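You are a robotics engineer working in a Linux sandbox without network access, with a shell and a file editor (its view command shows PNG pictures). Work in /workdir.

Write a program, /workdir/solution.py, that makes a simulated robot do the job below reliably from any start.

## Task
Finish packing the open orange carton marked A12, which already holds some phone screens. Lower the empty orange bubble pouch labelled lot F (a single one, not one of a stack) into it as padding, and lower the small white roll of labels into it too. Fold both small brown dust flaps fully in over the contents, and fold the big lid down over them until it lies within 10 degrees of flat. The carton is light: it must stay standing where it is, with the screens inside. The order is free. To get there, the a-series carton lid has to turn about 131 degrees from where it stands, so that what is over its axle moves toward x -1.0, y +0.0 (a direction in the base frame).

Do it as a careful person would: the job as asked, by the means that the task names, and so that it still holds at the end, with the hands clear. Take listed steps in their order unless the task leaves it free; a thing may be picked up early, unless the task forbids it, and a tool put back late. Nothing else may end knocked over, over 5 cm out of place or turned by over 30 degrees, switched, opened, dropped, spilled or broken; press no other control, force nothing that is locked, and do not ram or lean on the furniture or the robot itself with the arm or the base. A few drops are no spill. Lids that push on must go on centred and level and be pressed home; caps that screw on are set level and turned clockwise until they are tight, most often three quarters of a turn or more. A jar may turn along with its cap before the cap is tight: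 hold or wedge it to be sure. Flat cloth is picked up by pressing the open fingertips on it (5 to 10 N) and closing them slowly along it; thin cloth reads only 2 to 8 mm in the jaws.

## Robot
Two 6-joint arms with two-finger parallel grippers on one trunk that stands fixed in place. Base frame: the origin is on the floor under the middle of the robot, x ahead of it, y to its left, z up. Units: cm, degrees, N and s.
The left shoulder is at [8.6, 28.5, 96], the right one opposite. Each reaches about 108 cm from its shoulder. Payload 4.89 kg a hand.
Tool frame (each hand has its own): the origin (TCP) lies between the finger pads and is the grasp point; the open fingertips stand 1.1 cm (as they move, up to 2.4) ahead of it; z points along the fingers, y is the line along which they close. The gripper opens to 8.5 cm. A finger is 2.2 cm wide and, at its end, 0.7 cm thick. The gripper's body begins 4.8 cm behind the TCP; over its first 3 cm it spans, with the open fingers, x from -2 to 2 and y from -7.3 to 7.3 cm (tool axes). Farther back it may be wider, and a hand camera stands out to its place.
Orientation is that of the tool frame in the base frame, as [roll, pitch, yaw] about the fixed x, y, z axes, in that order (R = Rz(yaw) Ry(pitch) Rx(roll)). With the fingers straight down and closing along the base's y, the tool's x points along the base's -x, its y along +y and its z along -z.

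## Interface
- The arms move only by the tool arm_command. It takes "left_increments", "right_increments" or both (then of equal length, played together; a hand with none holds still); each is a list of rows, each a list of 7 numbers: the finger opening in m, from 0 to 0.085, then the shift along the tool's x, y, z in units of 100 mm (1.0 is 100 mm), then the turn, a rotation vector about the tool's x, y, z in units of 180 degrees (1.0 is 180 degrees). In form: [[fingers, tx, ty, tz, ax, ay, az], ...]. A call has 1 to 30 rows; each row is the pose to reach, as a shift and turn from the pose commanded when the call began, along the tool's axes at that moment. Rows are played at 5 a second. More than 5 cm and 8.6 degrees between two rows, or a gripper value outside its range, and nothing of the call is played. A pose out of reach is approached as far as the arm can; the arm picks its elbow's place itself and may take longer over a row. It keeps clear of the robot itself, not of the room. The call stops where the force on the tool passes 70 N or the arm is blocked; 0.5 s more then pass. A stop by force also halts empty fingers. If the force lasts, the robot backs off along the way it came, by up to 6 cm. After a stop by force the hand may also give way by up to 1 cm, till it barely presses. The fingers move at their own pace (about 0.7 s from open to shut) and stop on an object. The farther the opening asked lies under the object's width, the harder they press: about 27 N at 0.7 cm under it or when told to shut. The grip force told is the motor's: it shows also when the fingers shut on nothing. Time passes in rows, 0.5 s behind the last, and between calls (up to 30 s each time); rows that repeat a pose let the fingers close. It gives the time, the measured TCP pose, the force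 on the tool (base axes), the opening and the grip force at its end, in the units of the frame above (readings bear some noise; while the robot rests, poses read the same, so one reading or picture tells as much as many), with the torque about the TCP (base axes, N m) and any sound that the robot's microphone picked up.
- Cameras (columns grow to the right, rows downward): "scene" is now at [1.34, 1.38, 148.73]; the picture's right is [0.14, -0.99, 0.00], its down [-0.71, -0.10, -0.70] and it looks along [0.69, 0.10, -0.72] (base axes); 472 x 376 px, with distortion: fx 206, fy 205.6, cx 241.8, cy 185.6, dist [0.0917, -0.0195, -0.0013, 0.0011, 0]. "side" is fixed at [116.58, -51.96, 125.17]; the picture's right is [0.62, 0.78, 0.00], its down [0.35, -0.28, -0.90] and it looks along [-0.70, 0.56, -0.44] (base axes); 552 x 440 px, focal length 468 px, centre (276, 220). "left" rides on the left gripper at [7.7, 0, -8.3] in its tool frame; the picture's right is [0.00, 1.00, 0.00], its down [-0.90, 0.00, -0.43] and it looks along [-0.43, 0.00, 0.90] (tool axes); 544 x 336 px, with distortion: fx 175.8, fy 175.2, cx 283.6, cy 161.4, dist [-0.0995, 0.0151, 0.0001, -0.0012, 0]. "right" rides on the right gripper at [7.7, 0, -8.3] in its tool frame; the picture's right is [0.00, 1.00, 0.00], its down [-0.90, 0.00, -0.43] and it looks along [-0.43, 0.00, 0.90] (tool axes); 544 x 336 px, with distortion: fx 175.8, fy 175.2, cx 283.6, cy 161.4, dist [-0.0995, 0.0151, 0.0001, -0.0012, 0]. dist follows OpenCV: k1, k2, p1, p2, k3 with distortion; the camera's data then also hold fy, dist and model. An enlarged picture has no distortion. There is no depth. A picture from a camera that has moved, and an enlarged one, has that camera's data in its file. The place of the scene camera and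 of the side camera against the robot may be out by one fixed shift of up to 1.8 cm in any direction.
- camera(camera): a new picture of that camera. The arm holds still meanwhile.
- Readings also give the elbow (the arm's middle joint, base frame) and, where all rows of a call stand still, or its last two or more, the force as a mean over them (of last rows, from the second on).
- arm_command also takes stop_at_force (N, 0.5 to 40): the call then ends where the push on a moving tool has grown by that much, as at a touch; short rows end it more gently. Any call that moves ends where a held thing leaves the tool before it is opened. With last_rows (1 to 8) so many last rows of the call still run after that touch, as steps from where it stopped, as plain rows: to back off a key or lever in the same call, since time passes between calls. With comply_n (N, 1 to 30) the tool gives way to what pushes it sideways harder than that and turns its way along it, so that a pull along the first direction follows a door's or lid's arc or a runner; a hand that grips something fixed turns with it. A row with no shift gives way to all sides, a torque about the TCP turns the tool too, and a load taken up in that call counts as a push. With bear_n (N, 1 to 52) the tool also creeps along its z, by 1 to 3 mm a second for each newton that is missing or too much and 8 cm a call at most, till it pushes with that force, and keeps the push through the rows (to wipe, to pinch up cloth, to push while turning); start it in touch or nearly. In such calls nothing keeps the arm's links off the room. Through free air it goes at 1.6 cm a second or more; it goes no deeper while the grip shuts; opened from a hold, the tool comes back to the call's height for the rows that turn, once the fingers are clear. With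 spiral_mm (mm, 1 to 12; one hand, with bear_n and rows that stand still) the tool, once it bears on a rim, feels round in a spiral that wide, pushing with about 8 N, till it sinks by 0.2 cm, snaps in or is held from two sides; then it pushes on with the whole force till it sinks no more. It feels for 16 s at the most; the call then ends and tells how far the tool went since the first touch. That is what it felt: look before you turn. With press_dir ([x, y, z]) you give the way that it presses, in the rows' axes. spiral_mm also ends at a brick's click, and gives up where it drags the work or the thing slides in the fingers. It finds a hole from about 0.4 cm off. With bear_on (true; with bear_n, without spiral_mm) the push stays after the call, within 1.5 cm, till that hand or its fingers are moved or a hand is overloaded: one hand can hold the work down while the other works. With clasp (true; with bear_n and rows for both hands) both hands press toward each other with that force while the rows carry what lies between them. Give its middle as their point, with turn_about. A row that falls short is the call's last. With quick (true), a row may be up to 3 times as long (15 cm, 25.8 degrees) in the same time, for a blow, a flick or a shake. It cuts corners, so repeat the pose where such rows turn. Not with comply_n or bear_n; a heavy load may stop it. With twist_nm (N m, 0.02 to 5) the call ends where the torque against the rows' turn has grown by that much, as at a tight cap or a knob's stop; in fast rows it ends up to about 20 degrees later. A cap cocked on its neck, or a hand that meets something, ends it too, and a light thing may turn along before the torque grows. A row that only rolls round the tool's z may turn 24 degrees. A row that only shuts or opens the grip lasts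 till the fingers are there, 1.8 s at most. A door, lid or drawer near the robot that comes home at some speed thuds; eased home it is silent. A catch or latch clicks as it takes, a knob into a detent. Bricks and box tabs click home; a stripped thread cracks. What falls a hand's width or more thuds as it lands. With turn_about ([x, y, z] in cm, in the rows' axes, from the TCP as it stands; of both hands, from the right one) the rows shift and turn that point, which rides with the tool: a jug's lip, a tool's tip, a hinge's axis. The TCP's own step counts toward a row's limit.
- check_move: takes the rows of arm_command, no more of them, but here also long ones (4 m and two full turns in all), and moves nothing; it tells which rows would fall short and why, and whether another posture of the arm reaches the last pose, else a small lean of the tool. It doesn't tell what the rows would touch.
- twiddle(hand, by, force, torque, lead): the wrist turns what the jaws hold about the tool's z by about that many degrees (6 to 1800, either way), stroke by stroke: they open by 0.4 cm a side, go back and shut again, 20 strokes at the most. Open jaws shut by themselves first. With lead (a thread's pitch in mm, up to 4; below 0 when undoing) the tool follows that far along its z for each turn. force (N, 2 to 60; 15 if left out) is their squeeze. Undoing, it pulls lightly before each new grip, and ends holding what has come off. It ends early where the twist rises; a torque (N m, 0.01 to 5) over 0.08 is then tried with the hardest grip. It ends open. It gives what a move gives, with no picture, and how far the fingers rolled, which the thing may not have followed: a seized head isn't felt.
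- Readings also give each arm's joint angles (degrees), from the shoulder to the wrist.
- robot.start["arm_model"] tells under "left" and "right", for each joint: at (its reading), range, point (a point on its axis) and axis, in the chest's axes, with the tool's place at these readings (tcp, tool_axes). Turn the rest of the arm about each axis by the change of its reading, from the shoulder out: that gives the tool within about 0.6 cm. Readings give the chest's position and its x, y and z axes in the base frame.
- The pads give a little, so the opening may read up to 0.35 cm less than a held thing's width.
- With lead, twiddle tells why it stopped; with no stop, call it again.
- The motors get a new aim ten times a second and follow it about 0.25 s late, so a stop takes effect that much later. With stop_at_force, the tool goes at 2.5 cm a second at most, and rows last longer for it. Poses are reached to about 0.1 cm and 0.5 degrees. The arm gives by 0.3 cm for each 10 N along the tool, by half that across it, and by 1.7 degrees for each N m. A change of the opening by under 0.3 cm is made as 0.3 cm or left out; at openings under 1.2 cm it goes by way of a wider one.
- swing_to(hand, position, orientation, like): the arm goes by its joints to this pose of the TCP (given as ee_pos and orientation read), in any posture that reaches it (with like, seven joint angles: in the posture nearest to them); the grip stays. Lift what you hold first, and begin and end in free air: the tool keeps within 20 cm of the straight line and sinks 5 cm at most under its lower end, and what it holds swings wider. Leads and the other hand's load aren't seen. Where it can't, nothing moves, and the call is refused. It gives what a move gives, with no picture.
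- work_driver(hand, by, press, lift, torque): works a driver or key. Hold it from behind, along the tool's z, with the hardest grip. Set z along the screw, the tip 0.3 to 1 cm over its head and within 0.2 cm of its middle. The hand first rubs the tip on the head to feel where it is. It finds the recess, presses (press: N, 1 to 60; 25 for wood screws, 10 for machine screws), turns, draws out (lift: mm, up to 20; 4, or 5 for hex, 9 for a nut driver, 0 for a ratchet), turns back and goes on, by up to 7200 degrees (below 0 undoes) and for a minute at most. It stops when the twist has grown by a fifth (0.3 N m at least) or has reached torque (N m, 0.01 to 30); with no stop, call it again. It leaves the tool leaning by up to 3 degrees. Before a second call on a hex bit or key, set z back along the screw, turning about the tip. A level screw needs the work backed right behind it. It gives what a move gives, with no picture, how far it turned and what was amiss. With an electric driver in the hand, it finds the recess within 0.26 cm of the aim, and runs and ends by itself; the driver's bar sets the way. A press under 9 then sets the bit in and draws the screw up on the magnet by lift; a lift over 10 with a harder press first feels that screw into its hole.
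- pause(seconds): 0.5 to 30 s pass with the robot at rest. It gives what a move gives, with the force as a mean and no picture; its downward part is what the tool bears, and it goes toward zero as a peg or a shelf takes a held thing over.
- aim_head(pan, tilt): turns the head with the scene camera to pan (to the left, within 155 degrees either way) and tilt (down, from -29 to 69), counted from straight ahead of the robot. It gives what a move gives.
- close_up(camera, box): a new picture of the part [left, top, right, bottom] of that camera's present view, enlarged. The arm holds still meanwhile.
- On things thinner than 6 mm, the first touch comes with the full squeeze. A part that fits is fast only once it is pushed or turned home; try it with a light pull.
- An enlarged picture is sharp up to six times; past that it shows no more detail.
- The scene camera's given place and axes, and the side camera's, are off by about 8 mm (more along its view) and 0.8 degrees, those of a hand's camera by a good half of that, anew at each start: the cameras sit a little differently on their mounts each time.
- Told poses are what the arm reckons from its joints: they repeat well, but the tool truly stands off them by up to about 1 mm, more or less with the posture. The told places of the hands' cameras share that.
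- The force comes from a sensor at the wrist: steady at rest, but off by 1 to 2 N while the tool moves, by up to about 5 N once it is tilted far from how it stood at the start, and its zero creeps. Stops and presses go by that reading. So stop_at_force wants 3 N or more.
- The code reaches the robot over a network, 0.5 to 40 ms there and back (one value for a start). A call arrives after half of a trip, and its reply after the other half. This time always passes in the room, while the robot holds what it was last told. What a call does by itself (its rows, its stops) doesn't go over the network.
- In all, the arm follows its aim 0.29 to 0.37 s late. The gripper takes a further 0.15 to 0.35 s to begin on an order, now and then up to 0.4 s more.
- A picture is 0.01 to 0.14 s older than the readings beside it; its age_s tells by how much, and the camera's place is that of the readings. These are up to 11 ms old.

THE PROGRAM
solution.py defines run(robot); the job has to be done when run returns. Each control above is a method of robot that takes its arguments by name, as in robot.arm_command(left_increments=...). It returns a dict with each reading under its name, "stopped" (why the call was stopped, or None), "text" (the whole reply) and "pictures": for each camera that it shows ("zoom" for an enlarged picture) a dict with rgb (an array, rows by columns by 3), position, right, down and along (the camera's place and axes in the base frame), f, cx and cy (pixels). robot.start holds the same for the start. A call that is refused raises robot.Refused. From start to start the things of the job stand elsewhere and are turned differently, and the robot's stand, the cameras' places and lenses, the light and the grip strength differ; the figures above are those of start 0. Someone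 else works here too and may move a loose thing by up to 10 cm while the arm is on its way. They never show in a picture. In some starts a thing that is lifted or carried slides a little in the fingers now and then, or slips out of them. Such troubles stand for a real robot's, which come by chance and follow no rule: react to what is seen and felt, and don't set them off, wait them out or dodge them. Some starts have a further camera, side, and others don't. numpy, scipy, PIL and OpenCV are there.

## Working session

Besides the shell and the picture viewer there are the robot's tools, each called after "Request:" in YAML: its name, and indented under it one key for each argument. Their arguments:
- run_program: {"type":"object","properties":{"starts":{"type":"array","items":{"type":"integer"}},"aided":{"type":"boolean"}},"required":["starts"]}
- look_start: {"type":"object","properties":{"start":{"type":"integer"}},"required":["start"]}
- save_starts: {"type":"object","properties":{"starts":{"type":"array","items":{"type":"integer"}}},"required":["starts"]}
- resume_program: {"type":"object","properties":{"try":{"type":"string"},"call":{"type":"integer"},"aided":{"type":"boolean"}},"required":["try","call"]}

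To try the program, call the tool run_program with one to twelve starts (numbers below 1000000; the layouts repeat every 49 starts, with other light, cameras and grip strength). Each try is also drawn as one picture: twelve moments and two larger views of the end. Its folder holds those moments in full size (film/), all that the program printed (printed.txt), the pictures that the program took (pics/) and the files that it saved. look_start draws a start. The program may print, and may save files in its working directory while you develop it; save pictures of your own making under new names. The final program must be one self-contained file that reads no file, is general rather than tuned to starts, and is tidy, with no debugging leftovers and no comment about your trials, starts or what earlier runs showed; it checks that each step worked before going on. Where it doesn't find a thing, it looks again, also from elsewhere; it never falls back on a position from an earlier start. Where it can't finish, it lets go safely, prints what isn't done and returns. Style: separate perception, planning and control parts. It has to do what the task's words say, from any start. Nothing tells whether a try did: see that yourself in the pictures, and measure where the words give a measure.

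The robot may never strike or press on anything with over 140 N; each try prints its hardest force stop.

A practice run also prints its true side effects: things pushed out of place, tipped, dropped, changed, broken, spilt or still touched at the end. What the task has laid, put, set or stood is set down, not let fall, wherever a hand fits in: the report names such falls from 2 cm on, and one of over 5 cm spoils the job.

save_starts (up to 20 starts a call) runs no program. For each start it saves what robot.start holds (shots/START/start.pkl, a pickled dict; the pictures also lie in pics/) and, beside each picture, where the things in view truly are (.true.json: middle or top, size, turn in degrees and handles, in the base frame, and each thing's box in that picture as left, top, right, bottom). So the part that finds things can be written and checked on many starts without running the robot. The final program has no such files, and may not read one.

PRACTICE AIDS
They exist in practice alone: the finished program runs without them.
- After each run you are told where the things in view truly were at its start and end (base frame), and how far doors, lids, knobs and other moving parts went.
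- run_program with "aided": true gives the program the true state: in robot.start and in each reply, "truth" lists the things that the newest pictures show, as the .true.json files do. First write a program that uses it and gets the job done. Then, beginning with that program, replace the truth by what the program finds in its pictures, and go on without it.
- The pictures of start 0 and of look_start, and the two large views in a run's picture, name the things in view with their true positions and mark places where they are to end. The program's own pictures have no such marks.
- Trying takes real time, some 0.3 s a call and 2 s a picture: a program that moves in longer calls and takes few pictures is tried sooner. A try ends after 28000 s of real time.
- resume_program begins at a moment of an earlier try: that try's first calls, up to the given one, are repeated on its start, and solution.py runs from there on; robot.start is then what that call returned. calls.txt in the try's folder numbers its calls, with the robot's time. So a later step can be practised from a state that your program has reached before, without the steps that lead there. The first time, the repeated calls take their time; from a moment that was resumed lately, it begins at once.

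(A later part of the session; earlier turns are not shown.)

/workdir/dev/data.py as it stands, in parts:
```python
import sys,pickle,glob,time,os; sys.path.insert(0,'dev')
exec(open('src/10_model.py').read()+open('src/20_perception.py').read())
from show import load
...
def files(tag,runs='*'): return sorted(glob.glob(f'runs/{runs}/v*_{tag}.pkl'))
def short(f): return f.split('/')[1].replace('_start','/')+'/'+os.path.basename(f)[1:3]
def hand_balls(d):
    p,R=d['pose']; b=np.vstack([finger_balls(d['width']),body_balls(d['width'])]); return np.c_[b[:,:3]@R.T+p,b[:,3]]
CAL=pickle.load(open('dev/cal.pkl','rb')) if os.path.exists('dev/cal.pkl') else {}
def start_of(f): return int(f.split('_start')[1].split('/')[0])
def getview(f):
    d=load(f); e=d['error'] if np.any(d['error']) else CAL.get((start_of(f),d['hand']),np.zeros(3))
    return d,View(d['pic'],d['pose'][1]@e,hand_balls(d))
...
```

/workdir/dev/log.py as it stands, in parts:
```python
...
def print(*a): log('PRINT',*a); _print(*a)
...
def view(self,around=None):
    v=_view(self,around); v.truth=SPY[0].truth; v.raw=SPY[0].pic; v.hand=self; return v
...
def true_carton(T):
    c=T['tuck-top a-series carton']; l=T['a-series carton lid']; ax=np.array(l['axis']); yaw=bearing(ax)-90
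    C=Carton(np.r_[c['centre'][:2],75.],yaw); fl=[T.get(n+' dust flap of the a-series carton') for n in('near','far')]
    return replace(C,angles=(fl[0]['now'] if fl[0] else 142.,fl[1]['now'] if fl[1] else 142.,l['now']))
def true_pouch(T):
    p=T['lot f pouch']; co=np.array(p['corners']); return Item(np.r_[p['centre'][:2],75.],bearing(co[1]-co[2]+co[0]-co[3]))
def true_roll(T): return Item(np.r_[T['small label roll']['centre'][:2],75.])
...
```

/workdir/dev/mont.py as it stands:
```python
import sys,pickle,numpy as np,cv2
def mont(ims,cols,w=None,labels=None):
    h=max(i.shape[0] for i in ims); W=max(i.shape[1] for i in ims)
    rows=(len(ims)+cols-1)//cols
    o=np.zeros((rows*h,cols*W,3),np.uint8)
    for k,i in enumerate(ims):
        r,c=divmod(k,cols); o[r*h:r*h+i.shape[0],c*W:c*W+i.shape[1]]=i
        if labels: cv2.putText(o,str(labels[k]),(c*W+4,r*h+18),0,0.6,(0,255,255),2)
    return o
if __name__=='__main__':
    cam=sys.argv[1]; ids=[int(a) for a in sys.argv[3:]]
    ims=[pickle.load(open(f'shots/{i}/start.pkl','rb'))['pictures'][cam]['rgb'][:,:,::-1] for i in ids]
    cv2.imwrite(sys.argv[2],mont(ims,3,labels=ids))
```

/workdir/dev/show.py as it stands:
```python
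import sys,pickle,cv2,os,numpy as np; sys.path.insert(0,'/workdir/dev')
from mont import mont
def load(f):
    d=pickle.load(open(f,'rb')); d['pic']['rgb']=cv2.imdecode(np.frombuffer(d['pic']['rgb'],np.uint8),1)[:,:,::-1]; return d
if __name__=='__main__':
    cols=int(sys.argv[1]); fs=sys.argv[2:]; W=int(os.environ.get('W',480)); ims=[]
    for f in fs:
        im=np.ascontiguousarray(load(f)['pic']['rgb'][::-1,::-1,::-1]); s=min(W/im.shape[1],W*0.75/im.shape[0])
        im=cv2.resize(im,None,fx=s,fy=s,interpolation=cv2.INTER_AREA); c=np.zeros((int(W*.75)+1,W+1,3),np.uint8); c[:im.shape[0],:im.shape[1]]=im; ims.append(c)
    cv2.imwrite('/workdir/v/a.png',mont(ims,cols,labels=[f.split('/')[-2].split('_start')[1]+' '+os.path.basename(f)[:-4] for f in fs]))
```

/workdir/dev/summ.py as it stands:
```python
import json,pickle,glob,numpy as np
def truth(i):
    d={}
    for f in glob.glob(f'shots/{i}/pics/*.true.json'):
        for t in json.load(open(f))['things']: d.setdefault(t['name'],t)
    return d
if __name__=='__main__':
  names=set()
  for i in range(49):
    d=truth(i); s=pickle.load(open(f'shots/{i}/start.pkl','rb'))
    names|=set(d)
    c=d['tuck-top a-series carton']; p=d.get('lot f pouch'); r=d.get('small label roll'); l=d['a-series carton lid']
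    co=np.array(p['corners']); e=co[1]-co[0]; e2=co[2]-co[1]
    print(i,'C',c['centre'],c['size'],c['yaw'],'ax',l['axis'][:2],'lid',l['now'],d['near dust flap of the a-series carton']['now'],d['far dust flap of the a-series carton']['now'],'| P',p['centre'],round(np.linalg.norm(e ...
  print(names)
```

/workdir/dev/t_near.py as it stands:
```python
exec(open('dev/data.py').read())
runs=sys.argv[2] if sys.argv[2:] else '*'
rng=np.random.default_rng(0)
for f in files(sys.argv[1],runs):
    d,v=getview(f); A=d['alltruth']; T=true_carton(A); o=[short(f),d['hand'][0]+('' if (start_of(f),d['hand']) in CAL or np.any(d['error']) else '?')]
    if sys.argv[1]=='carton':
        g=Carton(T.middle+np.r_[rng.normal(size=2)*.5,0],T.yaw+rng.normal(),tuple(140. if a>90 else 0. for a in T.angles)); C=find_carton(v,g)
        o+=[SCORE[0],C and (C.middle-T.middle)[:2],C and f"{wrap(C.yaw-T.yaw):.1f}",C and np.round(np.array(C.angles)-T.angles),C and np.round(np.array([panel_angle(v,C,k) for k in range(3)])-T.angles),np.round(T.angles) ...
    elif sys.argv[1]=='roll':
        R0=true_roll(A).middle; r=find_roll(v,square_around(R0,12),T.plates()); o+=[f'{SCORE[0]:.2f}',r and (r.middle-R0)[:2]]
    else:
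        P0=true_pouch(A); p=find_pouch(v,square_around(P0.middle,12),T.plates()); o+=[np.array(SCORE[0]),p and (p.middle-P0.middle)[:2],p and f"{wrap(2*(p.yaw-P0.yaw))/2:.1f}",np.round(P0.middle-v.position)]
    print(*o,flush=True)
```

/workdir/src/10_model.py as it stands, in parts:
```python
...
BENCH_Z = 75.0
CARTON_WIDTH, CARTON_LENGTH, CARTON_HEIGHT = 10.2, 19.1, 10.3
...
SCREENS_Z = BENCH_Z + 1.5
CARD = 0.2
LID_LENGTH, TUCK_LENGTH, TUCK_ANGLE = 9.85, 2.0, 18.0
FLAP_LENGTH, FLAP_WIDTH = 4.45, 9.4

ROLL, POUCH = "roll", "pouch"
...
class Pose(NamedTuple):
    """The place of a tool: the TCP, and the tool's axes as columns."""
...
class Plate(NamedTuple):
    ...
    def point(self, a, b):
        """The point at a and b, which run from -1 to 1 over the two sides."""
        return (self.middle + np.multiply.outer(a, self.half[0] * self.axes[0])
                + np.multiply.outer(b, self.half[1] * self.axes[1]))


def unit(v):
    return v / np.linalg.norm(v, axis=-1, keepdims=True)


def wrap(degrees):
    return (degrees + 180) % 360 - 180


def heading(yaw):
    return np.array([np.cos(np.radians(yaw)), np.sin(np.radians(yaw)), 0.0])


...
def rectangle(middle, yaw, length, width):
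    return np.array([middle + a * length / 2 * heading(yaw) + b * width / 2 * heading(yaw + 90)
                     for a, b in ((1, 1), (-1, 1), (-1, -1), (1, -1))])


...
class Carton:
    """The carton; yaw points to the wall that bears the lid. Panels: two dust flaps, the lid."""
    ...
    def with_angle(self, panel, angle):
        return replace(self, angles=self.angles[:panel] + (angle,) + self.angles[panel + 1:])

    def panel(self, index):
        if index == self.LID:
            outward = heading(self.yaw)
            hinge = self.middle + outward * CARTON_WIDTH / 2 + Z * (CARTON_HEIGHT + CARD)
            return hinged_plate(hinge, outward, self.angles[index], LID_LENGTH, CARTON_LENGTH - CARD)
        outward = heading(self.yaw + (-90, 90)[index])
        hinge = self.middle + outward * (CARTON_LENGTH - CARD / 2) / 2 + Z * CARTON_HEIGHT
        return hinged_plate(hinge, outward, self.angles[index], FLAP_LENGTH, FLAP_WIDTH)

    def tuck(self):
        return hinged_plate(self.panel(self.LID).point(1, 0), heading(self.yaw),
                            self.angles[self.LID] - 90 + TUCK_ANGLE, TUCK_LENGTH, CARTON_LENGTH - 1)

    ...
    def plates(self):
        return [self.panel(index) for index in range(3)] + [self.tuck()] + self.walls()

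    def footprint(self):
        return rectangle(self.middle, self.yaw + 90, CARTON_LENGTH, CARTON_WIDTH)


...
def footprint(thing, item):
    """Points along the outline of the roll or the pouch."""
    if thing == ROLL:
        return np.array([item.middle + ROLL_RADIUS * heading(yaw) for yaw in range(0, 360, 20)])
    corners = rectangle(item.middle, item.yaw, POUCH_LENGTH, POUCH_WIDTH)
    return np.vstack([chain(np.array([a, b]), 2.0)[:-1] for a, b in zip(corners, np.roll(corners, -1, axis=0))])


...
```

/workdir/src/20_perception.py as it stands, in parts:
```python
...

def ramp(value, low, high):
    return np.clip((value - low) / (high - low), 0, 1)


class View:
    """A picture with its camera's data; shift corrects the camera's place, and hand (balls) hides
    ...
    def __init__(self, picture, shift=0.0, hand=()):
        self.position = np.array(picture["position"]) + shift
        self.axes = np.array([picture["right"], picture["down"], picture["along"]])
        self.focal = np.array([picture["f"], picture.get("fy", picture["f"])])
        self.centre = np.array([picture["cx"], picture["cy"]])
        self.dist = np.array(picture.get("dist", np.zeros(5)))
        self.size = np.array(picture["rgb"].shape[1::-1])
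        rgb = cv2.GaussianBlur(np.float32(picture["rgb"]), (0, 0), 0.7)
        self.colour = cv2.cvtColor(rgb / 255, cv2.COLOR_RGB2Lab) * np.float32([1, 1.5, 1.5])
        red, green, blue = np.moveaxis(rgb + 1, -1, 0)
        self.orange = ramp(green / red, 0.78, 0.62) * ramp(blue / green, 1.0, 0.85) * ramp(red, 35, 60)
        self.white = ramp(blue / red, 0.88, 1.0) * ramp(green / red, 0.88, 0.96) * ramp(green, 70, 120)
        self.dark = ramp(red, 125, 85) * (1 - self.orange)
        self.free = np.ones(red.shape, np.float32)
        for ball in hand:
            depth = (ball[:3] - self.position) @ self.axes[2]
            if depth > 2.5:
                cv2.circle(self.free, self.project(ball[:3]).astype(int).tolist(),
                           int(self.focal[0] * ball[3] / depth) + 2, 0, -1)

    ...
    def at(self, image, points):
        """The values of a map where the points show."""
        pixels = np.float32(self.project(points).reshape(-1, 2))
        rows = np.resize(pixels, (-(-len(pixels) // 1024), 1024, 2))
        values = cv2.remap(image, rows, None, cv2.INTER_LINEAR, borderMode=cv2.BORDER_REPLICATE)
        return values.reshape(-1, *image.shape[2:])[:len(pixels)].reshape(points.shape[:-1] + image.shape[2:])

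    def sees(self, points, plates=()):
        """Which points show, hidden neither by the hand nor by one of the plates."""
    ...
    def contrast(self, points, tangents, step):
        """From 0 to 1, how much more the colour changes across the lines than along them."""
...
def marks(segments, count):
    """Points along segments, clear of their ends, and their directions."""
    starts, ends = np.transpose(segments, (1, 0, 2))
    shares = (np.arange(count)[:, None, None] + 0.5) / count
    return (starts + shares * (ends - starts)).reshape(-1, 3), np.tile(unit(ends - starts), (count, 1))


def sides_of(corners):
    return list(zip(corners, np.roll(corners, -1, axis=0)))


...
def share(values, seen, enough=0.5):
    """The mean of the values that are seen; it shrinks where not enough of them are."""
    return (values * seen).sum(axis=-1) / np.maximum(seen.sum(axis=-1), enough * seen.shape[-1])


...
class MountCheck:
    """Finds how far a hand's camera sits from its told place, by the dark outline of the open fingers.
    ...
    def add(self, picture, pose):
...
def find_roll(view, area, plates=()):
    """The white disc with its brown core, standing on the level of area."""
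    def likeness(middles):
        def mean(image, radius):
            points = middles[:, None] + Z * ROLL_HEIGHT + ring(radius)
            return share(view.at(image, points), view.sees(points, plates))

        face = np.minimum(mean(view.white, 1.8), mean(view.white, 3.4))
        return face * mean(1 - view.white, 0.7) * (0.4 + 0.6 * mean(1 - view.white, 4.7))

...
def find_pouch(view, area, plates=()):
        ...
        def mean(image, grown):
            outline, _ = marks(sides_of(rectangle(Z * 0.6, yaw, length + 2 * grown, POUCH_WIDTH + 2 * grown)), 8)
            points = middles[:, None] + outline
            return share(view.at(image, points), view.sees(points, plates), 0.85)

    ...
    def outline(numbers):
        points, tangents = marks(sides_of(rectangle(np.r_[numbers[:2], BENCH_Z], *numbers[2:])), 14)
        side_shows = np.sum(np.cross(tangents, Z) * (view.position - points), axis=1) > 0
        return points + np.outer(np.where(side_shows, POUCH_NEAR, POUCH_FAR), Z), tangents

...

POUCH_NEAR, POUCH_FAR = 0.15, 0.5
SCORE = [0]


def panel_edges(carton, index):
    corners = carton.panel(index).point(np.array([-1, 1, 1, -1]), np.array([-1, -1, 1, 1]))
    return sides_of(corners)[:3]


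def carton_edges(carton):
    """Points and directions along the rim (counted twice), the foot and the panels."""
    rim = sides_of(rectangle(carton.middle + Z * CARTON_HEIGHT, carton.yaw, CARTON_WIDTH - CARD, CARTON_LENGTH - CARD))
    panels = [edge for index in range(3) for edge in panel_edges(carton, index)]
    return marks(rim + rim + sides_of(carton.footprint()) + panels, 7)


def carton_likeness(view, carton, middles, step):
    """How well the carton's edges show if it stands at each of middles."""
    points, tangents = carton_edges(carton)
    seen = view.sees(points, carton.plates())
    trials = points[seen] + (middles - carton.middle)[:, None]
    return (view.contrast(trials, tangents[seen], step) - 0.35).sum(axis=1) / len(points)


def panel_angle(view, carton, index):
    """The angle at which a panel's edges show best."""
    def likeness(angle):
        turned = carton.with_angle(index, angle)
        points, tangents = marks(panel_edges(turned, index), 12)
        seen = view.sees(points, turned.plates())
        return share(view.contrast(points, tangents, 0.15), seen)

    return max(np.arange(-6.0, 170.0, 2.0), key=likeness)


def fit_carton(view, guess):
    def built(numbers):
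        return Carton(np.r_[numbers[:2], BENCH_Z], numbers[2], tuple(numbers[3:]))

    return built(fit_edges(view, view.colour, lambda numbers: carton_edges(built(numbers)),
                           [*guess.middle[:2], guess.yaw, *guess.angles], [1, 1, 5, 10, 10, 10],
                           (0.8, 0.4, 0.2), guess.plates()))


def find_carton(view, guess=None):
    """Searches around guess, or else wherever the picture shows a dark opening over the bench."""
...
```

View /workdir/v/a.png

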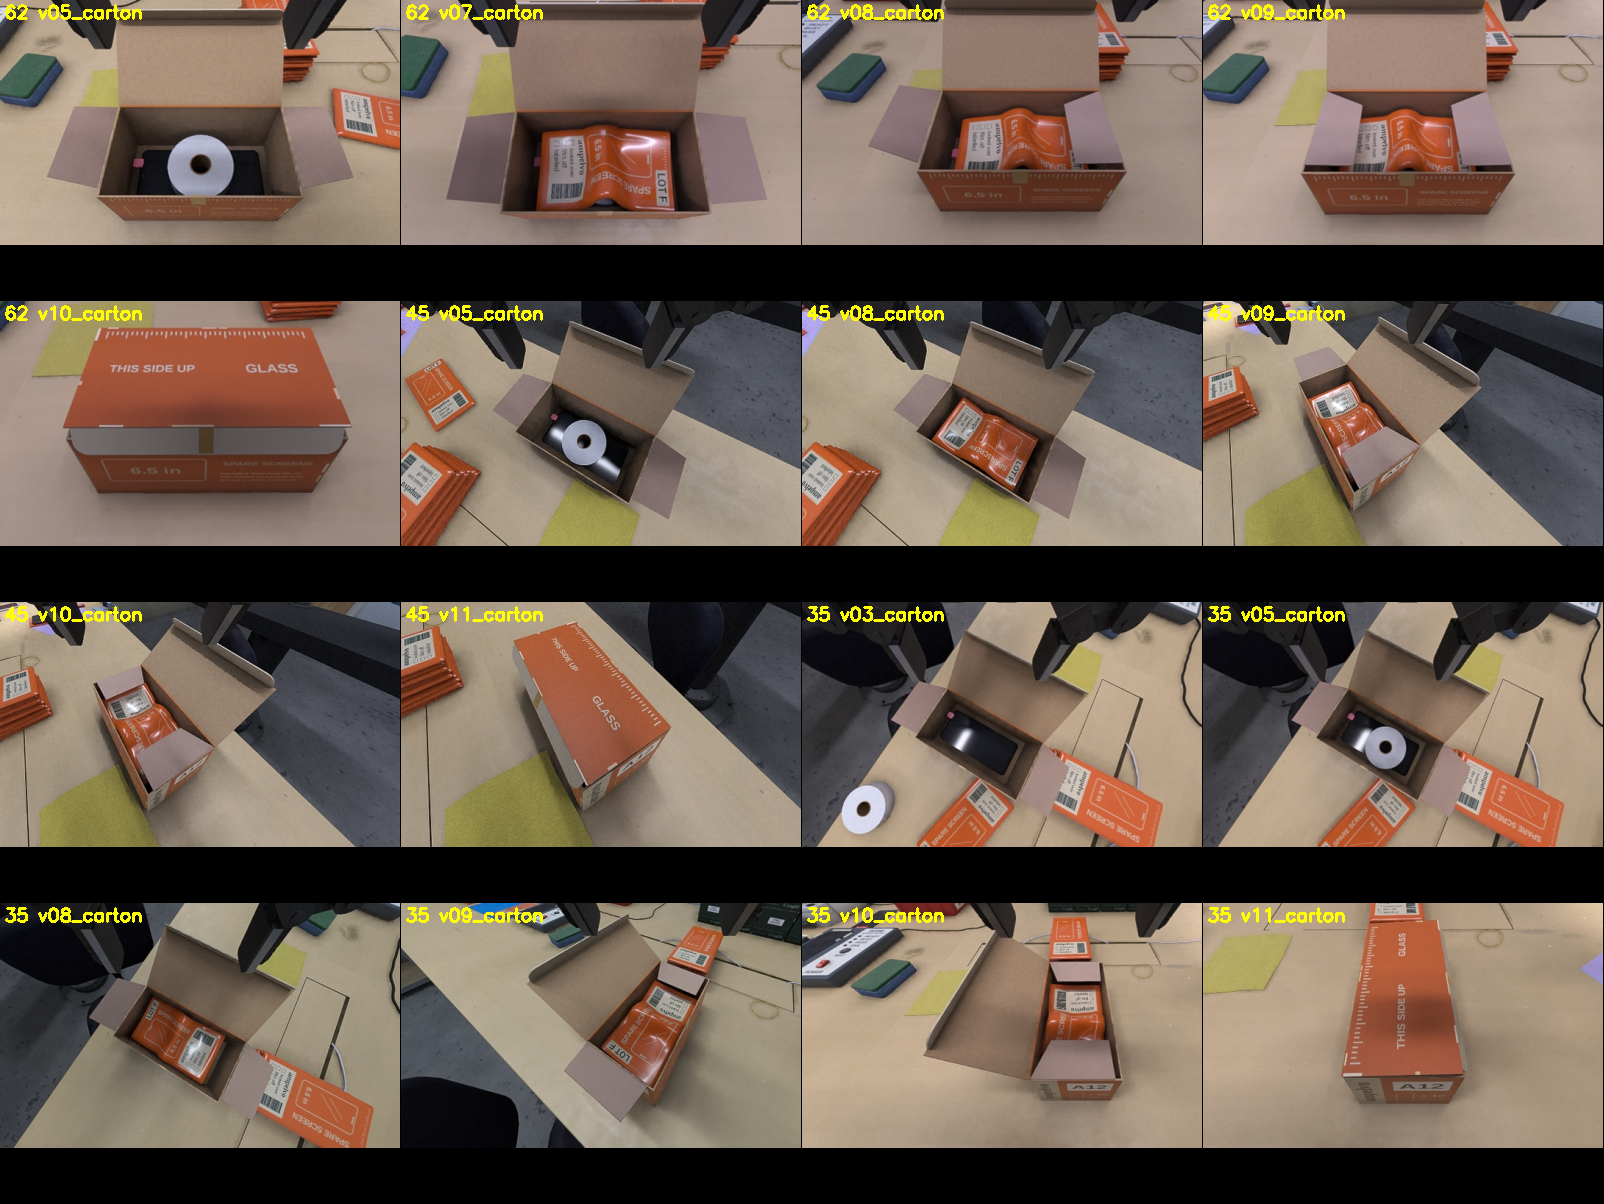

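```bash
cd /workdir; cat > dev/rect.py <<'EOF'
exec(open('dev/data.py').read())
GT=pickle.load(open('dev/gt.pkl','rb'))
acc={}
K=24
for f in files('carton','01[67]*'):
    d,v=getview(f); T=true_carton(d['alltruth'])
    if (start_of(f),d['hand']) not in GT: continue
    g=GT[start_of(f),d['hand']]; R=d['pose'][1]
    v=View(d['pic'],R@g[:3],hand_balls(d)); v.axes=(R@Rotation.from_rotvec(np.radians(g[3:])).as_matrix()@R.T@v.axes.T).T
    rgb=np.float32(d['pic']['rgb'])
    for name,pl,ang in [('flap0',T.panel(0),T.angles[0]),('flap1',T.panel(1),T.angles[1]),('lid',T.panel(2),T.angles[2]),('tuck',T.tuck(),T.angles[2])]:
        U,V=(np.arange(-1,6,1/K),np.arange(-6,6,1/K)) if 'flap' in name else (np.arange(-1,11,1/K),np.arange(-10.5,10.5,1/K)) if name=='lid' else (np.arange(-1,4,1/K),np.arange(-10.5,10.5,1/K))
        P=pl.point(-1,0)+U[:,None,None]*pl.axes[0]+V[None,:,None]*pl.axes[1]
        c=abs(unit(v.position-pl.middle)@pl.axes[2])
        if c<0.35: continue
        w=v.sees(P)[...,None]*1.
        a=acc.setdefault((name,ang>90),[0,1e-6,0]); a[0]=a[0]+w*v.at(rgb,P); a[1]=a[1]+w; a[2]+=1
rows=[]
def tile(k):
    if k not in acc: return np.zeros((10,10,3),np.uint8)
    a=acc[k]; im=np.uint8(np.clip(a[0]/a[1]*1.2,0,255))[:,:,::-1].copy(); print(k,a[2])
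    c=im.shape[1]//2
    for i in range(0,im.shape[0],K):
        for j in range(c%K,im.shape[1],K): cv2.circle(im,(j,i),1,(255,255,0) if j!=c and i!=K else (0,0,255),-1)
    return np.pad(im,((0,4),(0,4),(0,0)))
rows=[np.hstack([tile((n,o)) for n in('flap0','flap1') for o in(True,False)])]+[np.hstack([tile((n,o)) for o in(True,False)]) for n in('lid','tuck')]
W=max(r.shape[1] for r in rows); cv2.imwrite('v/a.png',np.vstack([np.pad(r,((0,0),(0,W-r.shape[1]),(0,0))) for r in rows]))
EOF
python3 dev/rect.py
```

```text
('flap0', True) 29
('flap0', False) 32
('flap1', True) 39
('flap1', False) 22
('lid', True) 50
('lid', False) 11
('tuck', True) 27
('tuck', False) 10
```

View /workdir/v/a.png

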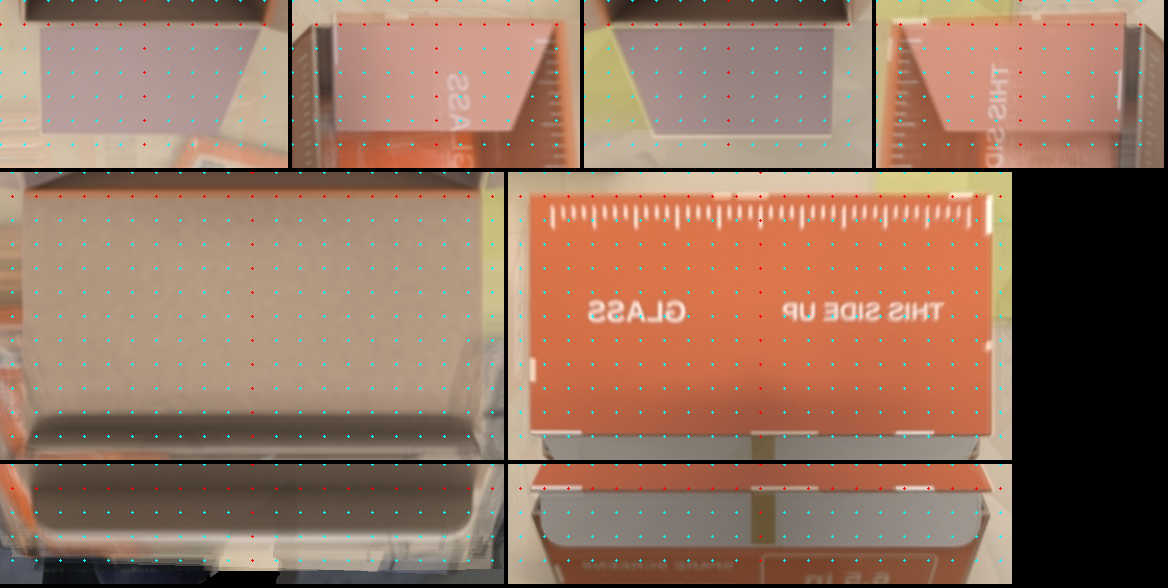

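```bash
cd /workdir; python3 - <<'EOF'
import re
p='src/10_model.py'; s=open(p).read()
s=s.replace("""LID_LENGTH, TUCK_LENGTH, TUCK_ANGLE = 9.85, 2.0, 18.0
FLAP_LENGTH, FLAP_WIDTH = 4.45, 9.4
""","""LID_LENGTH, TUCK_LENGTH, TUCK_ANGLE = 9.9, 2.2, 18.0
FLAP_LENGTH, FLAP_WIDTH = 4.5, 9.4
FLAP_CORNERS = np.array([-4.33, -4.33, 3.05, 4.9])    # toward the lid; a flap tapers on that side
""")
s=s.replace("LID_LENGTH, CARTON_LENGTH - CARD)","LID_LENGTH, CARTON_LENGTH)")
s=s.replace("""    def tuck(self):""","""    def outline(self, index):
        \"\"\"A panel's corners, from its hinge to its tip and back.\"\"\"
        sideways = np.array([-1, -1, 1, 1]) if index == self.LID else FLAP_CORNERS / (FLAP_WIDTH / 2) * (1, -1)[index]
        return self.panel(index).point(np.array([-1, 1, 1, -1]), sideways)

    def tuck(self):""")
open(p,'w').write(s)
p='src/20_perception.py'; s=open(p).read()
a=s.index("def panel_edges"); b=s.index("def carton_edges")
s=s[:a]+'''def panel_edges(carton, index):
    """A panel's sides and tip; of the open lid, the tip of its tuck shows instead."""
    one_side, tip, other_side, _ = sides_of(carton.outline(index))
    if index == Carton.LID and carton.angles[index] > 90:
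        tip = carton.tuck().point(np.array([1, 1]), np.array([-0.9, 0.9]))
    return [one_side, tip, other_side]


'''+s[b:]
open(p,'w').write(s)
EOF
python3 dev/t_near.py carton '01[67]*'
```

```text
016/1/03 l [0.53] [ 0.13 -0.12] -0.3 [-0.  2. -6.] [10.  6. -3.] [142. 142. 135.]
016/1/06 r [0.52] [ 0.09 -0.06] -0.1 [-2.  6. -7.] [  -4.    6. -139.] [142. 142. 135.]
016/1/08 l [0.54] [ 0.17 -0.12] -0.2 [ 1.  3. -7.] [ 6.  6. -4.] [142. 142. 136.]
016/1/09 l [0.51] [ 0.1  -0.18] -0.1 [ 2. -1.  0.] [ 5. -2.  2.] [ -5. 142. 136.]
016/1/10 l [0.51] [ 0.12 -0.08] -0.4 [3. 2. 0.] [5. 5. 0.] [ -5.  -5. 136.]
016/1/11 l [0.17] [ 0.51 -0.25] 0.1 [-5. 15. -3.] [71. 31. -2.] [-5. -5.  4.]
016/20/03 l [0.51] [ 0.06 -0.14] 0.6 [2. 2. 1.] [-0. -2.  3.] [142. 142. 135.]
016/20/05 l [0.5] [ 0.   -0.15] 0.5 [ 1.  4. -2.] [-2.  4. -1.] [142. 142. 135.]
016/20/07 l [0.56] [ 0.09 -0.15] 0.5 [ 1.  4. -2.] [ 6.  8. -4.] [142. 142. 136.]
016/20/08 l [0.53] [-0.04 -0.17] 0.6 [ 3. -1.  1.] [   5.  -72. -140.] [ -5. 142. 136.]
016/20/09 l [0.5] [-0.06 -0.14] 0.6 [3. 4. 9.] [ 3. 75.  4.] [ -5.  -5. 136.]
016/20/10 l [0.15] [ 0.25 -0.2 ] 1.2 [-2.  7. -2.] [39. 29. -0.] [-5. -5.  4.]
016/35/03 l [0.46] [-0.16 -0.07] -0.1 [ 9. -2.  0.] [-70.   2.   1.] [142. 142. 135.]
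016/35/05 l [0.47] [-0.15 -0.06] -0.1 [ 8. -1. -0.] [-70.   4.   0.] [142. 142. 136.]
016/35/08 r [0.56] [-0.09  0.15] -0.1 [ 1. -6. -4.] [-72.  26.  -2.] [142. 142. 136.]
016/35/09 r [0.49] [0.14 0.11] -0.2 [-1.  4.  1.] [  -1.    2. -140.] [ -5. 142. 136.]
016/35/10 l [0.49] [0.06 0.1 ] 0.5 [ 1.  1. -4.] [   1.   -1. -136.] [ -5.  -5. 136.]
016/35/11 l [0.16] [0.13 0.09] 0.6 [11. 18.  1.] [ 51. 107.  74.] [-5. -5.  4.]
016/4/03 l [0.49] [0.17 0.05] 0.0 [-8.  3.  2.] [  -0.    8. -141.] [142. 142. 135.]
016/7/03 l [0.57] [-0.06  0.01] -0.2 [-1. -1. -0.] [ 4. -6. -1.] [142. 142. 135.]
016/7/05 l [0.56] [-0.08  0.04] -0.2 [-1. -0. -0.] [-0. -4. -4.] [142. 142. 136.]
016/7/07 l [0.5] [-0.06  0.05] -0.2 [5. 1. 0.] [-4.  6. -4.] [142. 142. 136.]
016/7/08 l [0.5] [0.04 0.  ] 0.0 [ 2. -1.  0.] [ 3. -0.  4.] [ -5. 142. 136.]
016/7/09 l [0.51] [-0.    0.01] -0.1 [3. 2. 0.] [   3.    3. -140.] [ -5.  -5. 136.]
016/7/10 l [0.18] [0.06 0.28] 0.6 [ 5.  4. -2.] [73. 75. -2.] [-5. -5.  4.]
017/140/03 l [0.47] [-0.05 -0.19] -0.3 [-4.  5.  7.] [ -4. -72.  -3.] [142. 142. 135.]
017/140/05 l [0.5] [-0.07 -0.15] -0.3 [3. 2. 1.] [-72.   2.  -4.] [142. 142. 136.]
017/140/08 l [0.54] [-0.01 -0.16] -0.3 [0. 6. 4.] [  2. -72.   4.] [142. 142. 136.]
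017/140/09 l [0.5] [-0.19 -0.1 ] -0.4 [ 3. -2.  8.] [   3.   -0. -138.] [ -5. 142. 136.]
017/140/10 l [0.52] [-0.09 -0.1 ] -0.3 [1. 2. 5.] [   1.   73. -138.] [ -5.  -5. 136.]
017/140/11 l [0.16] [ 0.14 -0.17] -0.0 [-1.  5. -2.] [75. 41. -0.] [-5. -5.  4.]
017/179/03 l [0.49] [ 0.02 -0.  ] -0.0 [1. 1. 1.] [2. 6. 5.] [142. 142. 135.]
017/179/05 r? [0.52] [-0.48 -0.05] 0.3 [-4.  2. -3.] [  2. -72.   3.] [142. 142. 135.]
017/179/07 l [0.53] [ 0.06 -0.01] -0.0 [1. 4. 0.] [4. 4. 0.] [142. 142. 136.]
017/179/08 l [0.49] [-0.07 -0.02] -0.0 [ 3. -2.  1.] [   3.   -0. -140.] [ -5. 142. 136.]
017/179/09 l [0.48] [ 0.01 -0.03] -0.1 [2. 1. 0.] [   3.    3. -140.] [ -5.  -5. 136.]
017/179/10 l [0.15] [ 0.25 -0.09] 0.5 [-3.  6. -2.] [41. 75. -0.] [-5. -5.  4.]
017/44/03 l [0.5] [-0.05 -0.09] -0.4 [ 2.  1. -3.] [-72. -74.  -3.] [142. 142. 135.]
017/44/06 r [0.5] [-0.06 -0.17] 0.4 [ 6. -0. -0.] [ 2. -2.  3.] [142. 142. 135.]
017/45/03 l [0.52] [-0.08  0.22] 0.2 [ 0. -1.  0.] [ 4. -6. -1.] [142. 142. 135.]
017/45/05 l [0.52] [-0.14  0.24] 0.1 [ 1.  0. -0.] [ 4. -4.  1.] [142. 142. 135.]
017/45/08 l [0.6] [-0.12  0.19] -0.1 [5. 5. 0.] [ 4. -6. -2.] [142. 142. 136.]
017/45/09 l [0.56] [-0.2   0.27] -0.1 [ 4.  2. -1.] [ 1.  2. -2.] [ -5. 142. 136.]
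017/45/10 l [0.53] [-0.21  0.27] -0.1 [ 3.  1. -1.] [ 1.  3. -2.] [ -5.  -5. 136.]
017/45/11 l [0.23] [-0.36  0.21] 0.5 [18. 10. -2.] [103.  53.  -2.] [-5. -5.  4.]
017/53/03 l [0.49] [-0.06 -0.15] -0.2 [-3.  4. -4.] [  -8.    8. -141.] [142. 142. 135.]
017/53/07 r? [0.55] [0.2  0.12] 0.0 [-0. -0.  0.] [ 2. -2.  0.] [142. 142. 136.]
017/53/10 r? [0.56] [0.18 0.12] -0.1 [-1. -1.  0.] [2. 2. 2.] [142. 142. 136.]
017/53/11 l [0.52] [-0.11 -0.12] -0.1 [ 2. -1.  2.] [5. 2. 4.] [ -5. 142. 136.]
017/53/12 l [0.5] [-0.09 -0.09] -0.2 [1. 1. 2.] [ 3. 73.  4.] [ -5.  -5. 136.]
017/53/13 l [0.15] [ 0.15 -0.14] 0.5 [-2.  6. -2.] [73. 77. -0.] [-5. -5.  4.]
017/57/03 l [0.52] [0.13 0.03] 0.1 [-1.  2. -4.] [  -4.    2. -141.] [142. 142. 135.]
017/57/05 r? [0.3] [0.54 0.11] -0.6 [ 1.  1. -6.] [  -8.  -72. -139.] [142. 142. 135.]
017/57/08 l [0.52] [0.17 0.08] 0.2 [ 0.  2. -3.] [   4.    8. -142.] [142. 142. 136.]
017/57/09 l [0.5] [0.12 0.06] 0.3 [ 2. -1. -0.] [   1.    2. -140.] [ -5. 142. 136.]
017/57/10 l [0.51] [0.12 0.08] 0.2 [2. 2. 0.] [3. 3. 2.] [ -5.  -5. 136.]
017/57/11 l [0.18] [0.46 0.01] 0.9 [18.  3. -2.] [75. 75. -2.] [-5. -5.  4.]
017/62/03 l [0.53] [ 0.15 -0.06] 0.1 [ 0.  1. -1.] [-2. -0.  1.] [142. 142. 135.]
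017/62/05 r? [0.38] [ 0.13 -0.3 ] 0.2 [ 5.  3. -1.] [   2.    4. -141.] [142. 142. 135.]
017/62/07 l [0.49] [ 0.16 -0.04] 0.1 [ 2.  2. -1.] [-74. -72.   2.] [142. 142. 136.]
017/62/08 l [0.51] [ 0.09 -0.04] 0.2 [ 2. -1. -0.] [   3.   -2. -140.] [ -5. 142. 136.]
017/62/09 l [0.49] [ 0.11 -0.02] 0.2 [ 2.  2. -0.] [3. 3. 2.] [ -5.  -5. 136.]
017/62/10 l [0.19] [ 0.42 -0.11] 0.7 [-3.  3. -2.] [39. 77. -2.] [-5. -5.  4.]
017/96/03 l [0.54] [-0.01 -0.02] -0.2 [-1. -1. -1.] [ 2. -4.  1.] [142. 142. 135.]
017/96/06 l [0.53] [-0.01 -0.05] -0.2 [-3. -3. -1.] [ 4. -4.  5.] [142. 142. 135.]
017/96/09 l [0.55] [0.02 0.02] -0.2 [-2.  6. -0.] [-2.  6.  2.] [142. 142. 136.]
017/96/10 l [0.54] [-0.06 -0.08] -0.0 [ 3. -3. -0.] [   5.   -2. -140.] [ -5. 142. 136.]
017/96/11 l [0.52] [-0.01 -0.03] -0.3 [ 5.  3. -0.] [   5.    3. -140.] [ -5.  -5. 136.]
017/96/12 l [0.16] [ 0.34 -0.18] 0.2 [-5. -0. -3.] [73. 31. -0.] [-5. -5.  4.]
```

```bash
cd /workdir; cat dev/mkcal.py; grep -n -B2 -A6 STOP runs/017_start96/log.txt | cut -c1-200; grep -n -i -A3 "held thing" runs/017_start96/calls.txt | cut -c1-400
cat > dev/col2.py <<'EOF'
exec(open('dev/data.py').read())
rows=[];fl=[]
for f in files('carton','01[67]*'):
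    d,v=getview(f); T=true_carton(d['alltruth']); rgb=np.float32(d['pic']['rgb']); pl=T.plates()
    for k in range(3):
        p=T.panel(k); face=p.point(*np.mgrid[-0.6:0.7:0.3,-0.6:0.7:0.3].reshape(2,-1)); s=v.sees(face,pl)
        if s.sum()>8 and T.angles[2]>90: fl.append([k==2,T.angles[k]>90,*np.median(v.at(rgb,face[s]),axis=0),np.percentile(rgb[...,0],85)])
fl=np.array(fl)
for a in(0,1):
    for b in(0,1):
        m=fl[(fl[:,0]==a)&(fl[:,1]==b)]
        if len(m): print('lid' if a else 'flap','open' if b else 'shut',len(m),'R',np.percentile(m[:,2],[0,10,50,100]),'R/p85',np.percentile(m[:,2]/m[:,5],[0,10,50,100]),'G/R',np.percentile(m[:,3]/m[:,2],[0,50,100]),'B/R',np.percentile(m[:,4]/m[:,2],[0,50,100]))
print('p85',np.percentile(fl[:,5],[0,10,50,90,100]))
print('start pics p85',np.percentile([np.percentile(pickle.load(open(f'shots/{i}/start.pkl','rb'))['pictures'][h]['rgb'][...,0],85) for i in range(49) for h in('left','right')],[0,10,50,90,100]))
GT=pickle.load(open('dev/gt.pkl','rb'))
for (s,h),g in GT.items():
    if s<49:
        st=pickle.load(open(f'shots/{s}/start.pkl','rb')); m=MountCheck(); R=Rotation.from_euler('xyz',st[h+'_orientation'],degrees=True).as_matrix()
        m.add(st['pictures'][h],Pose(np.array(st[h+'_ee_pos']),R)); print(s,h,'one',m.error,'cal',CAL.get((s,h)),'gt',g)
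EOF
python3 dev/col2.py
```

```text
exec(open('dev/data.py').read())
C={}; GT=pickle.load(open('dev/gt.pkl','rb'))
for f in files('lamp'):
    d=load(f); m=MountCheck(); m.add(d['pic'],Pose(*d['pose'])); i=start_of(f); C[i,'left']=m.error
    if i<49:
        s=pickle.load(open(f'shots/{i}/start.pkl','rb')); m=MountCheck(); m.add(s['pictures']['right'],Pose(np.array(s['right_ee_pos']),Rotation.from_euler('xyz',s['right_orientation'],degrees=True).as_matrix())); C[i,'right']=m.error
pickle.dump(C,open('dev/cal.pkl','wb'))
7-[17 30s]  feel left False [ 74.06 -26.7   77.35] goal [ 74.1 -26.7  77.4] F [-0.7  0.  -0.6] w 8.51
8-[18 32s]  fingers left 7.1 -> 7.83 [-0.6 -0.1 -0.7]
9:[19 34s] STOP stopped in row 3 (left hand): the held thing left the tool; the commanded pose is now the measured one
10-[19 34s] PRINT Setback in lowering the label roll into the carton: stopped in row 3 (left hand): the held thing left the tool; the commanded pose is now the measured one.
11-[23 40s] plan roll left 0.2 [ 73.6 -26.2  77.4] -40/15/0 > [80.  15.  78.9] 0/15/0
12-[26 44s] roll R[73.6, -26.2, 76.8] P[88.9, -15.5, 75.4] top75.8 C[80.0, 15.0, 80.1] yaw0.0 [142.1, 142.1, 135.4]
13-[28 49s]  feel left False [ 71.1  -24.19  77.34] goal [ 71.15 -24.14  77.4 ] F [-0.7 -0.2  0.1] w 8.51
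14-[29 51s]  feel left False [ 73.56 -26.2   77.37] goal [ 73.6 -26.2  77.4] F [-0.7 -0.4 -0.6] w 8.51
15-[30 52s]  fingers left 7.1 -> 7.77 [-0.9 -1.  -0.3]
flap shut 33 R [143.79 150.27 168.7  204.93] R/p85 [0.75 0.85 0.91 0.96] G/R [0.84 0.88 0.91] B/R [0.8  0.87 0.91]
flap open 83 R [ 90.34 103.18 138.18 189.12] R/p85 [0.57 0.58 0.81 0.97] G/R [0.8  0.86 0.89] B/R [0.76 0.84 0.89]
lid open 58 R [ 98.9  118.85 149.31 199.57] R/p85 [0.59 0.65 0.82 0.91] G/R [0.8  0.85 0.89] B/R [0.64 0.72 0.76]
p85 [134.  161.3 181.  199.7 224. ]
start pics p85 [116.  168.7 181.5 205.3 228. ]
0 left one [-0.41  0.1   0.29] cal [-0.54  0.07  0.32] gt [-0.35  0.05  0.18  0.14 -0.36 -0.33]
1 left one [-0.    0.46 -0.45] cal [-0.07  0.5  -0.41] gt [ 0.18  0.4  -0.4  -0.42 -0.19 -0.14]
20 left one [ 0.1   0.45 -0.33] cal [ 0.03  0.43 -0.31] gt [ 0.31  0.32 -0.33 -0.57 -0.55  0.35]
35 left one [ 0.04  0.   -0.59] cal [-0.02  0.01 -0.6 ] gt [-0.01 -0.05 -0.55  0.11  0.23  0.13]
4 left one [0.19 0.31 0.22] cal [0.11 0.35 0.24] gt [-0.    0.27  0.    0.03  0.36 -0.07]
7 left one [-0.58  0.02  1.3 ] cal [-0.64 -0.04  1.36] gt [-0.55 -0.04  1.03 -0.08 -0.05  0.16]
45 left one [-0.18  0.02 -0.34] cal [-0.29 -0.   -0.26] gt [-0.02  0.18 -0.3  -0.21 -0.62  0.03]
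```

```bash
cd /workdir; python3 - <<'EOF'
p='src/20_perception.py'; s=open(p).read()
s=s.replace("""        rgb = cv2.GaussianBlur(np.float32(picture["rgb"]), (0, 0), 0.7)
""","""        rgb = cv2.GaussianBlur(np.float32(picture["rgb"]), (0, 0), 0.7)
        rgb *= np.clip(190 / (np.percentile(rgb[..., 0], 90) + 1), 0.8, 1.4)
""")
s=s.replace("""        return face * mean(1 - view.white, 0.7) * (0.4 + 0.6 * mean(1 - view.white, 4.7))""",
"""        return face * (1 - mean(view.white, 0.7)) * (1 - 0.7 * mean(view.white, 4.7))""")
s=s.replace("""POUCH_NEAR, POUCH_FAR = 0.15, 0.5
SCORE = [0]


""","")
s=s.replace("""

def ramp(""","""POUCH_NEAR_EDGE, POUCH_FAR_EDGE = 0.15, 0.5    # the heights at which its rounded sides show
SCORE = [0]


def ramp(""",1).replace("POUCH_NEAR, POUCH_FAR), Z)","POUCH_NEAR_EDGE, POUCH_FAR_EDGE), Z)")
a=s.index("def carton_edges"); b=s.index("def carton_likeness")
s=s[:a]+'''def carton_edges(carton):
    """Points and directions along the top (counted twice), the foot and the panels."""
    top = sides_of(rectangle(carton.middle + Z * CARTON_HEIGHT, carton.yaw, CARTON_WIDTH - CARD, CARTON_LENGTH - CARD))
    panels = [edge for index in range(3) for edge in panel_edges(carton, index)]
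    if carton.angles[Carton.LID] < 20:
        top, panels = sides_of(carton.outline(Carton.LID)), 3 * panel_edges(carton, Carton.LID)
    return marks(top + top + sides_of(carton.footprint()) + panels, 7)


'''+s[b:]
a=s.index("def panel_angle"); b=s.index("def fit_carton")
s=s[:a]+'''def panel_angle(view, carton, index):
    """The angle at which a panel shows best: its edges, and its face, orange only outside the lid."""
    def likeness(angle):
        turned = carton.with_angle(index, angle)
        plate, plates = turned.panel(index), turned.plates()
        points, tangents = marks(panel_edges(turned, index), 12)
        face = plate.point(*np.mgrid[-0.6:0.7:0.3, -0.6:0.7:0.3].reshape(2, -1))
        facing = unit(view.position - plate.middle) @ plate.axes[2]
        colour = view.orange if index == Carton.LID and facing > 0 else view.card
        return (share(view.contrast(points, tangents, 0.15), view.sees(points, plates))
                * share(view.at(colour, face), view.sees(face, plates)) * ramp(abs(facing), 0.05, 0.3))

    angles = np.arange(-6.0, 170.0, 2.0)
    scores = [likeness(angle) for angle in angles]
    SCORE[0] = max(scores), max(s for s, a in zip(scores, angles) if abs(a - carton.angles[index]) > 30)
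    return angles[np.argmax(scores)] if max(scores) > 0.25 else None


'''+s[b:]
s=s.replace("""        self.free = np.ones""","""        self.card = ramp(green / red, 0.68, 0.78) * ramp(blue / red, 1.02, 0.95) * ramp(red, 60, 90)
        self.free = np.ones""")
s+='''

def is_packed(view, carton, thing):
    """Whether the roll stands on the screens, or the pouch fills the carton's opening."""
    plates = carton.plates()
    if thing == ROLL:
        floor = carton.footprint() + Z * (SCREENS_Z - BENCH_Z)
        roll = find_roll(view, floor, plates)
        return roll is not None and np.linalg.norm(roll.middle[:2] - carton.middle[:2]) < CARTON_LENGTH / 2 - 2
    points = np.array([carton.middle + across * heading(carton.yaw) + along * heading(carton.yaw + 90) + Z * 6.5
                       for across in range(-3, 4) for along in range(-6, 7)])
    SCORE[0] = share(view.at(view.orange, points), view.sees(points, plates))
    return share(view.at(view.orange, points), view.sees(points, plates)) > 0.25
'''
open(p,'w').write(s)
EOF
cat > dev/t_chk.py <<'EOF'
exec(open('dev/data.py').read())
rng=np.random.default_rng(0); E=[];PA={};PK={}
for f in files('carton',sys.argv[1]):
    d,v=getview(f); A=d['alltruth']; T=true_carton(A)
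    if (start_of(f),d['hand']) not in CAL and not np.any(d['error']): continue
    g=Carton(T.middle+np.r_[rng.normal(size=2)*.5,0],T.yaw+rng.normal(),tuple(140. if a>90 else 0. for a in T.angles)); C=find_carton(v,g)
    if C is None: print(short(f),'NONE'); continue
    shut=T.angles[2]<20
    E.append([shut,SCORE[0][0],np.linalg.norm(C.middle-T.middle),abs(wrap(C.yaw-T.yaw)),*(np.array(C.angles)-T.angles)])
    for k in ([2] if shut else range(3)):
        a=panel_angle(v,C,k); PA.setdefault((k==2,T.angles[k]>90),[]).append([np.nan if a is None else a-T.angles[k],*SCORE[0]])
        if a is None or abs(a-T.angles[k])>12: print(short(f),k,a,T.angles[k],np.array(SCORE[0]))
    if T.angles[0]>90 and T.angles[1]>90:
        ri=np.linalg.norm(true_roll(A).middle-T.middle)<5; pi=np.linalg.norm(true_pouch(A).middle-T.middle)<5
        SCORE[0]=0; r=is_packed(v,C,ROLL); PK.setdefault(('roll',ri,pi),[]).append([r,SCORE[0]])
        r=is_packed(v,C,POUCH); PK.setdefault(('pouch',ri,pi),[]).append([r,SCORE[0]])
E=np.array(E)
for s in(0,1):
    if np.any(E[:,0]==s): print('shut' if s else 'open',int((E[:,0]==s).sum()),'score,pos,yaw,angles min',E[E[:,0]==s,1:].min(0),'max',E[E[:,0]==s,1:].max(0))
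for k,a in list(PA.items())+list(PK.items()): a=np.array(a,float); print(k,len(a),'min',np.nanmin(a,0),'max',np.nanmax(a,0))
EOF
python3 dev/t_chk.py '01[67]*' & python3 dev/t_near.py roll '01[67]*' | tr '\n' ';'; wait
```

```text
016/1/04 l 1.00 [ 0.01 -0.04];016/1/05 r 0.97 [-0.07  0.05];016/20/04 l 0.88 [-0.06  0.04];016/35/04 l 0.94 [0.04 0.  ];016/4/04 l 0.95 [-0.1   0.08];016/4/05 l 0.94 [-0.08  0.1 ];016/4/06 l 0.95 [-0.06  0.09];016/4/07 l 0.95 [-0.1   0.09];016/4/08 l 0.95 [-0.1   0.11];016/4/09 l 0.95 [-0.11  0.11];016/7/04 l 0.89 [ 0.01 -0.06];017/140/04 l 0.92 [-0.2  0. ];017/179/04 r? 0.99 [-0.47 -0.16];017/44/04 r 0.96 [ 0.1  -0.04];017/44/05 r 0.94 [ 0.08 -0.02];017/45/04 l 0.93 [-0.24  0.  ];017/53/04 l 0.98 [0.08 0.09];017/53/05 r? 0.98 [0.04 0.18];017/53/06 r? 0.98 [-0.02  0.18];017/57/04 r? 0.88 [ 0.9  -0.64];017/62/04 r? 0.97 [-0.26 -0.13];017/96/04 l 0.91 [-0.07 -0.1 ];017/96/05 l 0.90 [-0.02 -0.06];016/35/05 0 160.0 142.1 [0.58 0.27]
016/35/08 0 160.0 142.2 [0.9  0.46]
016/35/08 1 168.0 142.2 [0.96 0.96]
open 53 score,pos,yaw,angles min [ 0.45  0.01  0.02 -8.13 -5.83 -7.61] max [0.6  0.34 0.65 8.47 6.22 8.75]
shut 11 score,pos,yaw,angles min [ 0.49  0.01  0.    5.    5.   -0.21] max [0.55 0.38 0.59 5.   5.   1.06]
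(False, True) 73 min [-8.1   0.55  0.14] max [25.8   1.    0.96]
(True, True) 53 min [-5.6   0.77  0.12] max [6.6  0.99 0.59]
(False, False) 33 min [-1.    0.88  0.21] max [5.   1.   0.74]
(True, False) 11 min [-0.2   0.83  0.02] max [1.9  0.96 0.24]
('roll', np.False_, np.False_) 13 min [0. 0.] max [0.  0.3]
('pouch', np.False_, np.False_) 13 min [0. 0.] max [0. 0.]
('roll', np.True_, np.False_) 8 min [1.   0.85] max [1. 1.]
('pouch', np.True_, np.False_) 8 min [0. 0.] max [0. 0.]
('roll', np.True_, np.True_) 10 min [0.   0.13] max [0.   0.25]
('pouch', np.True_, np.True_) 10 min [1.   0.51] max [1.  0.6]
```

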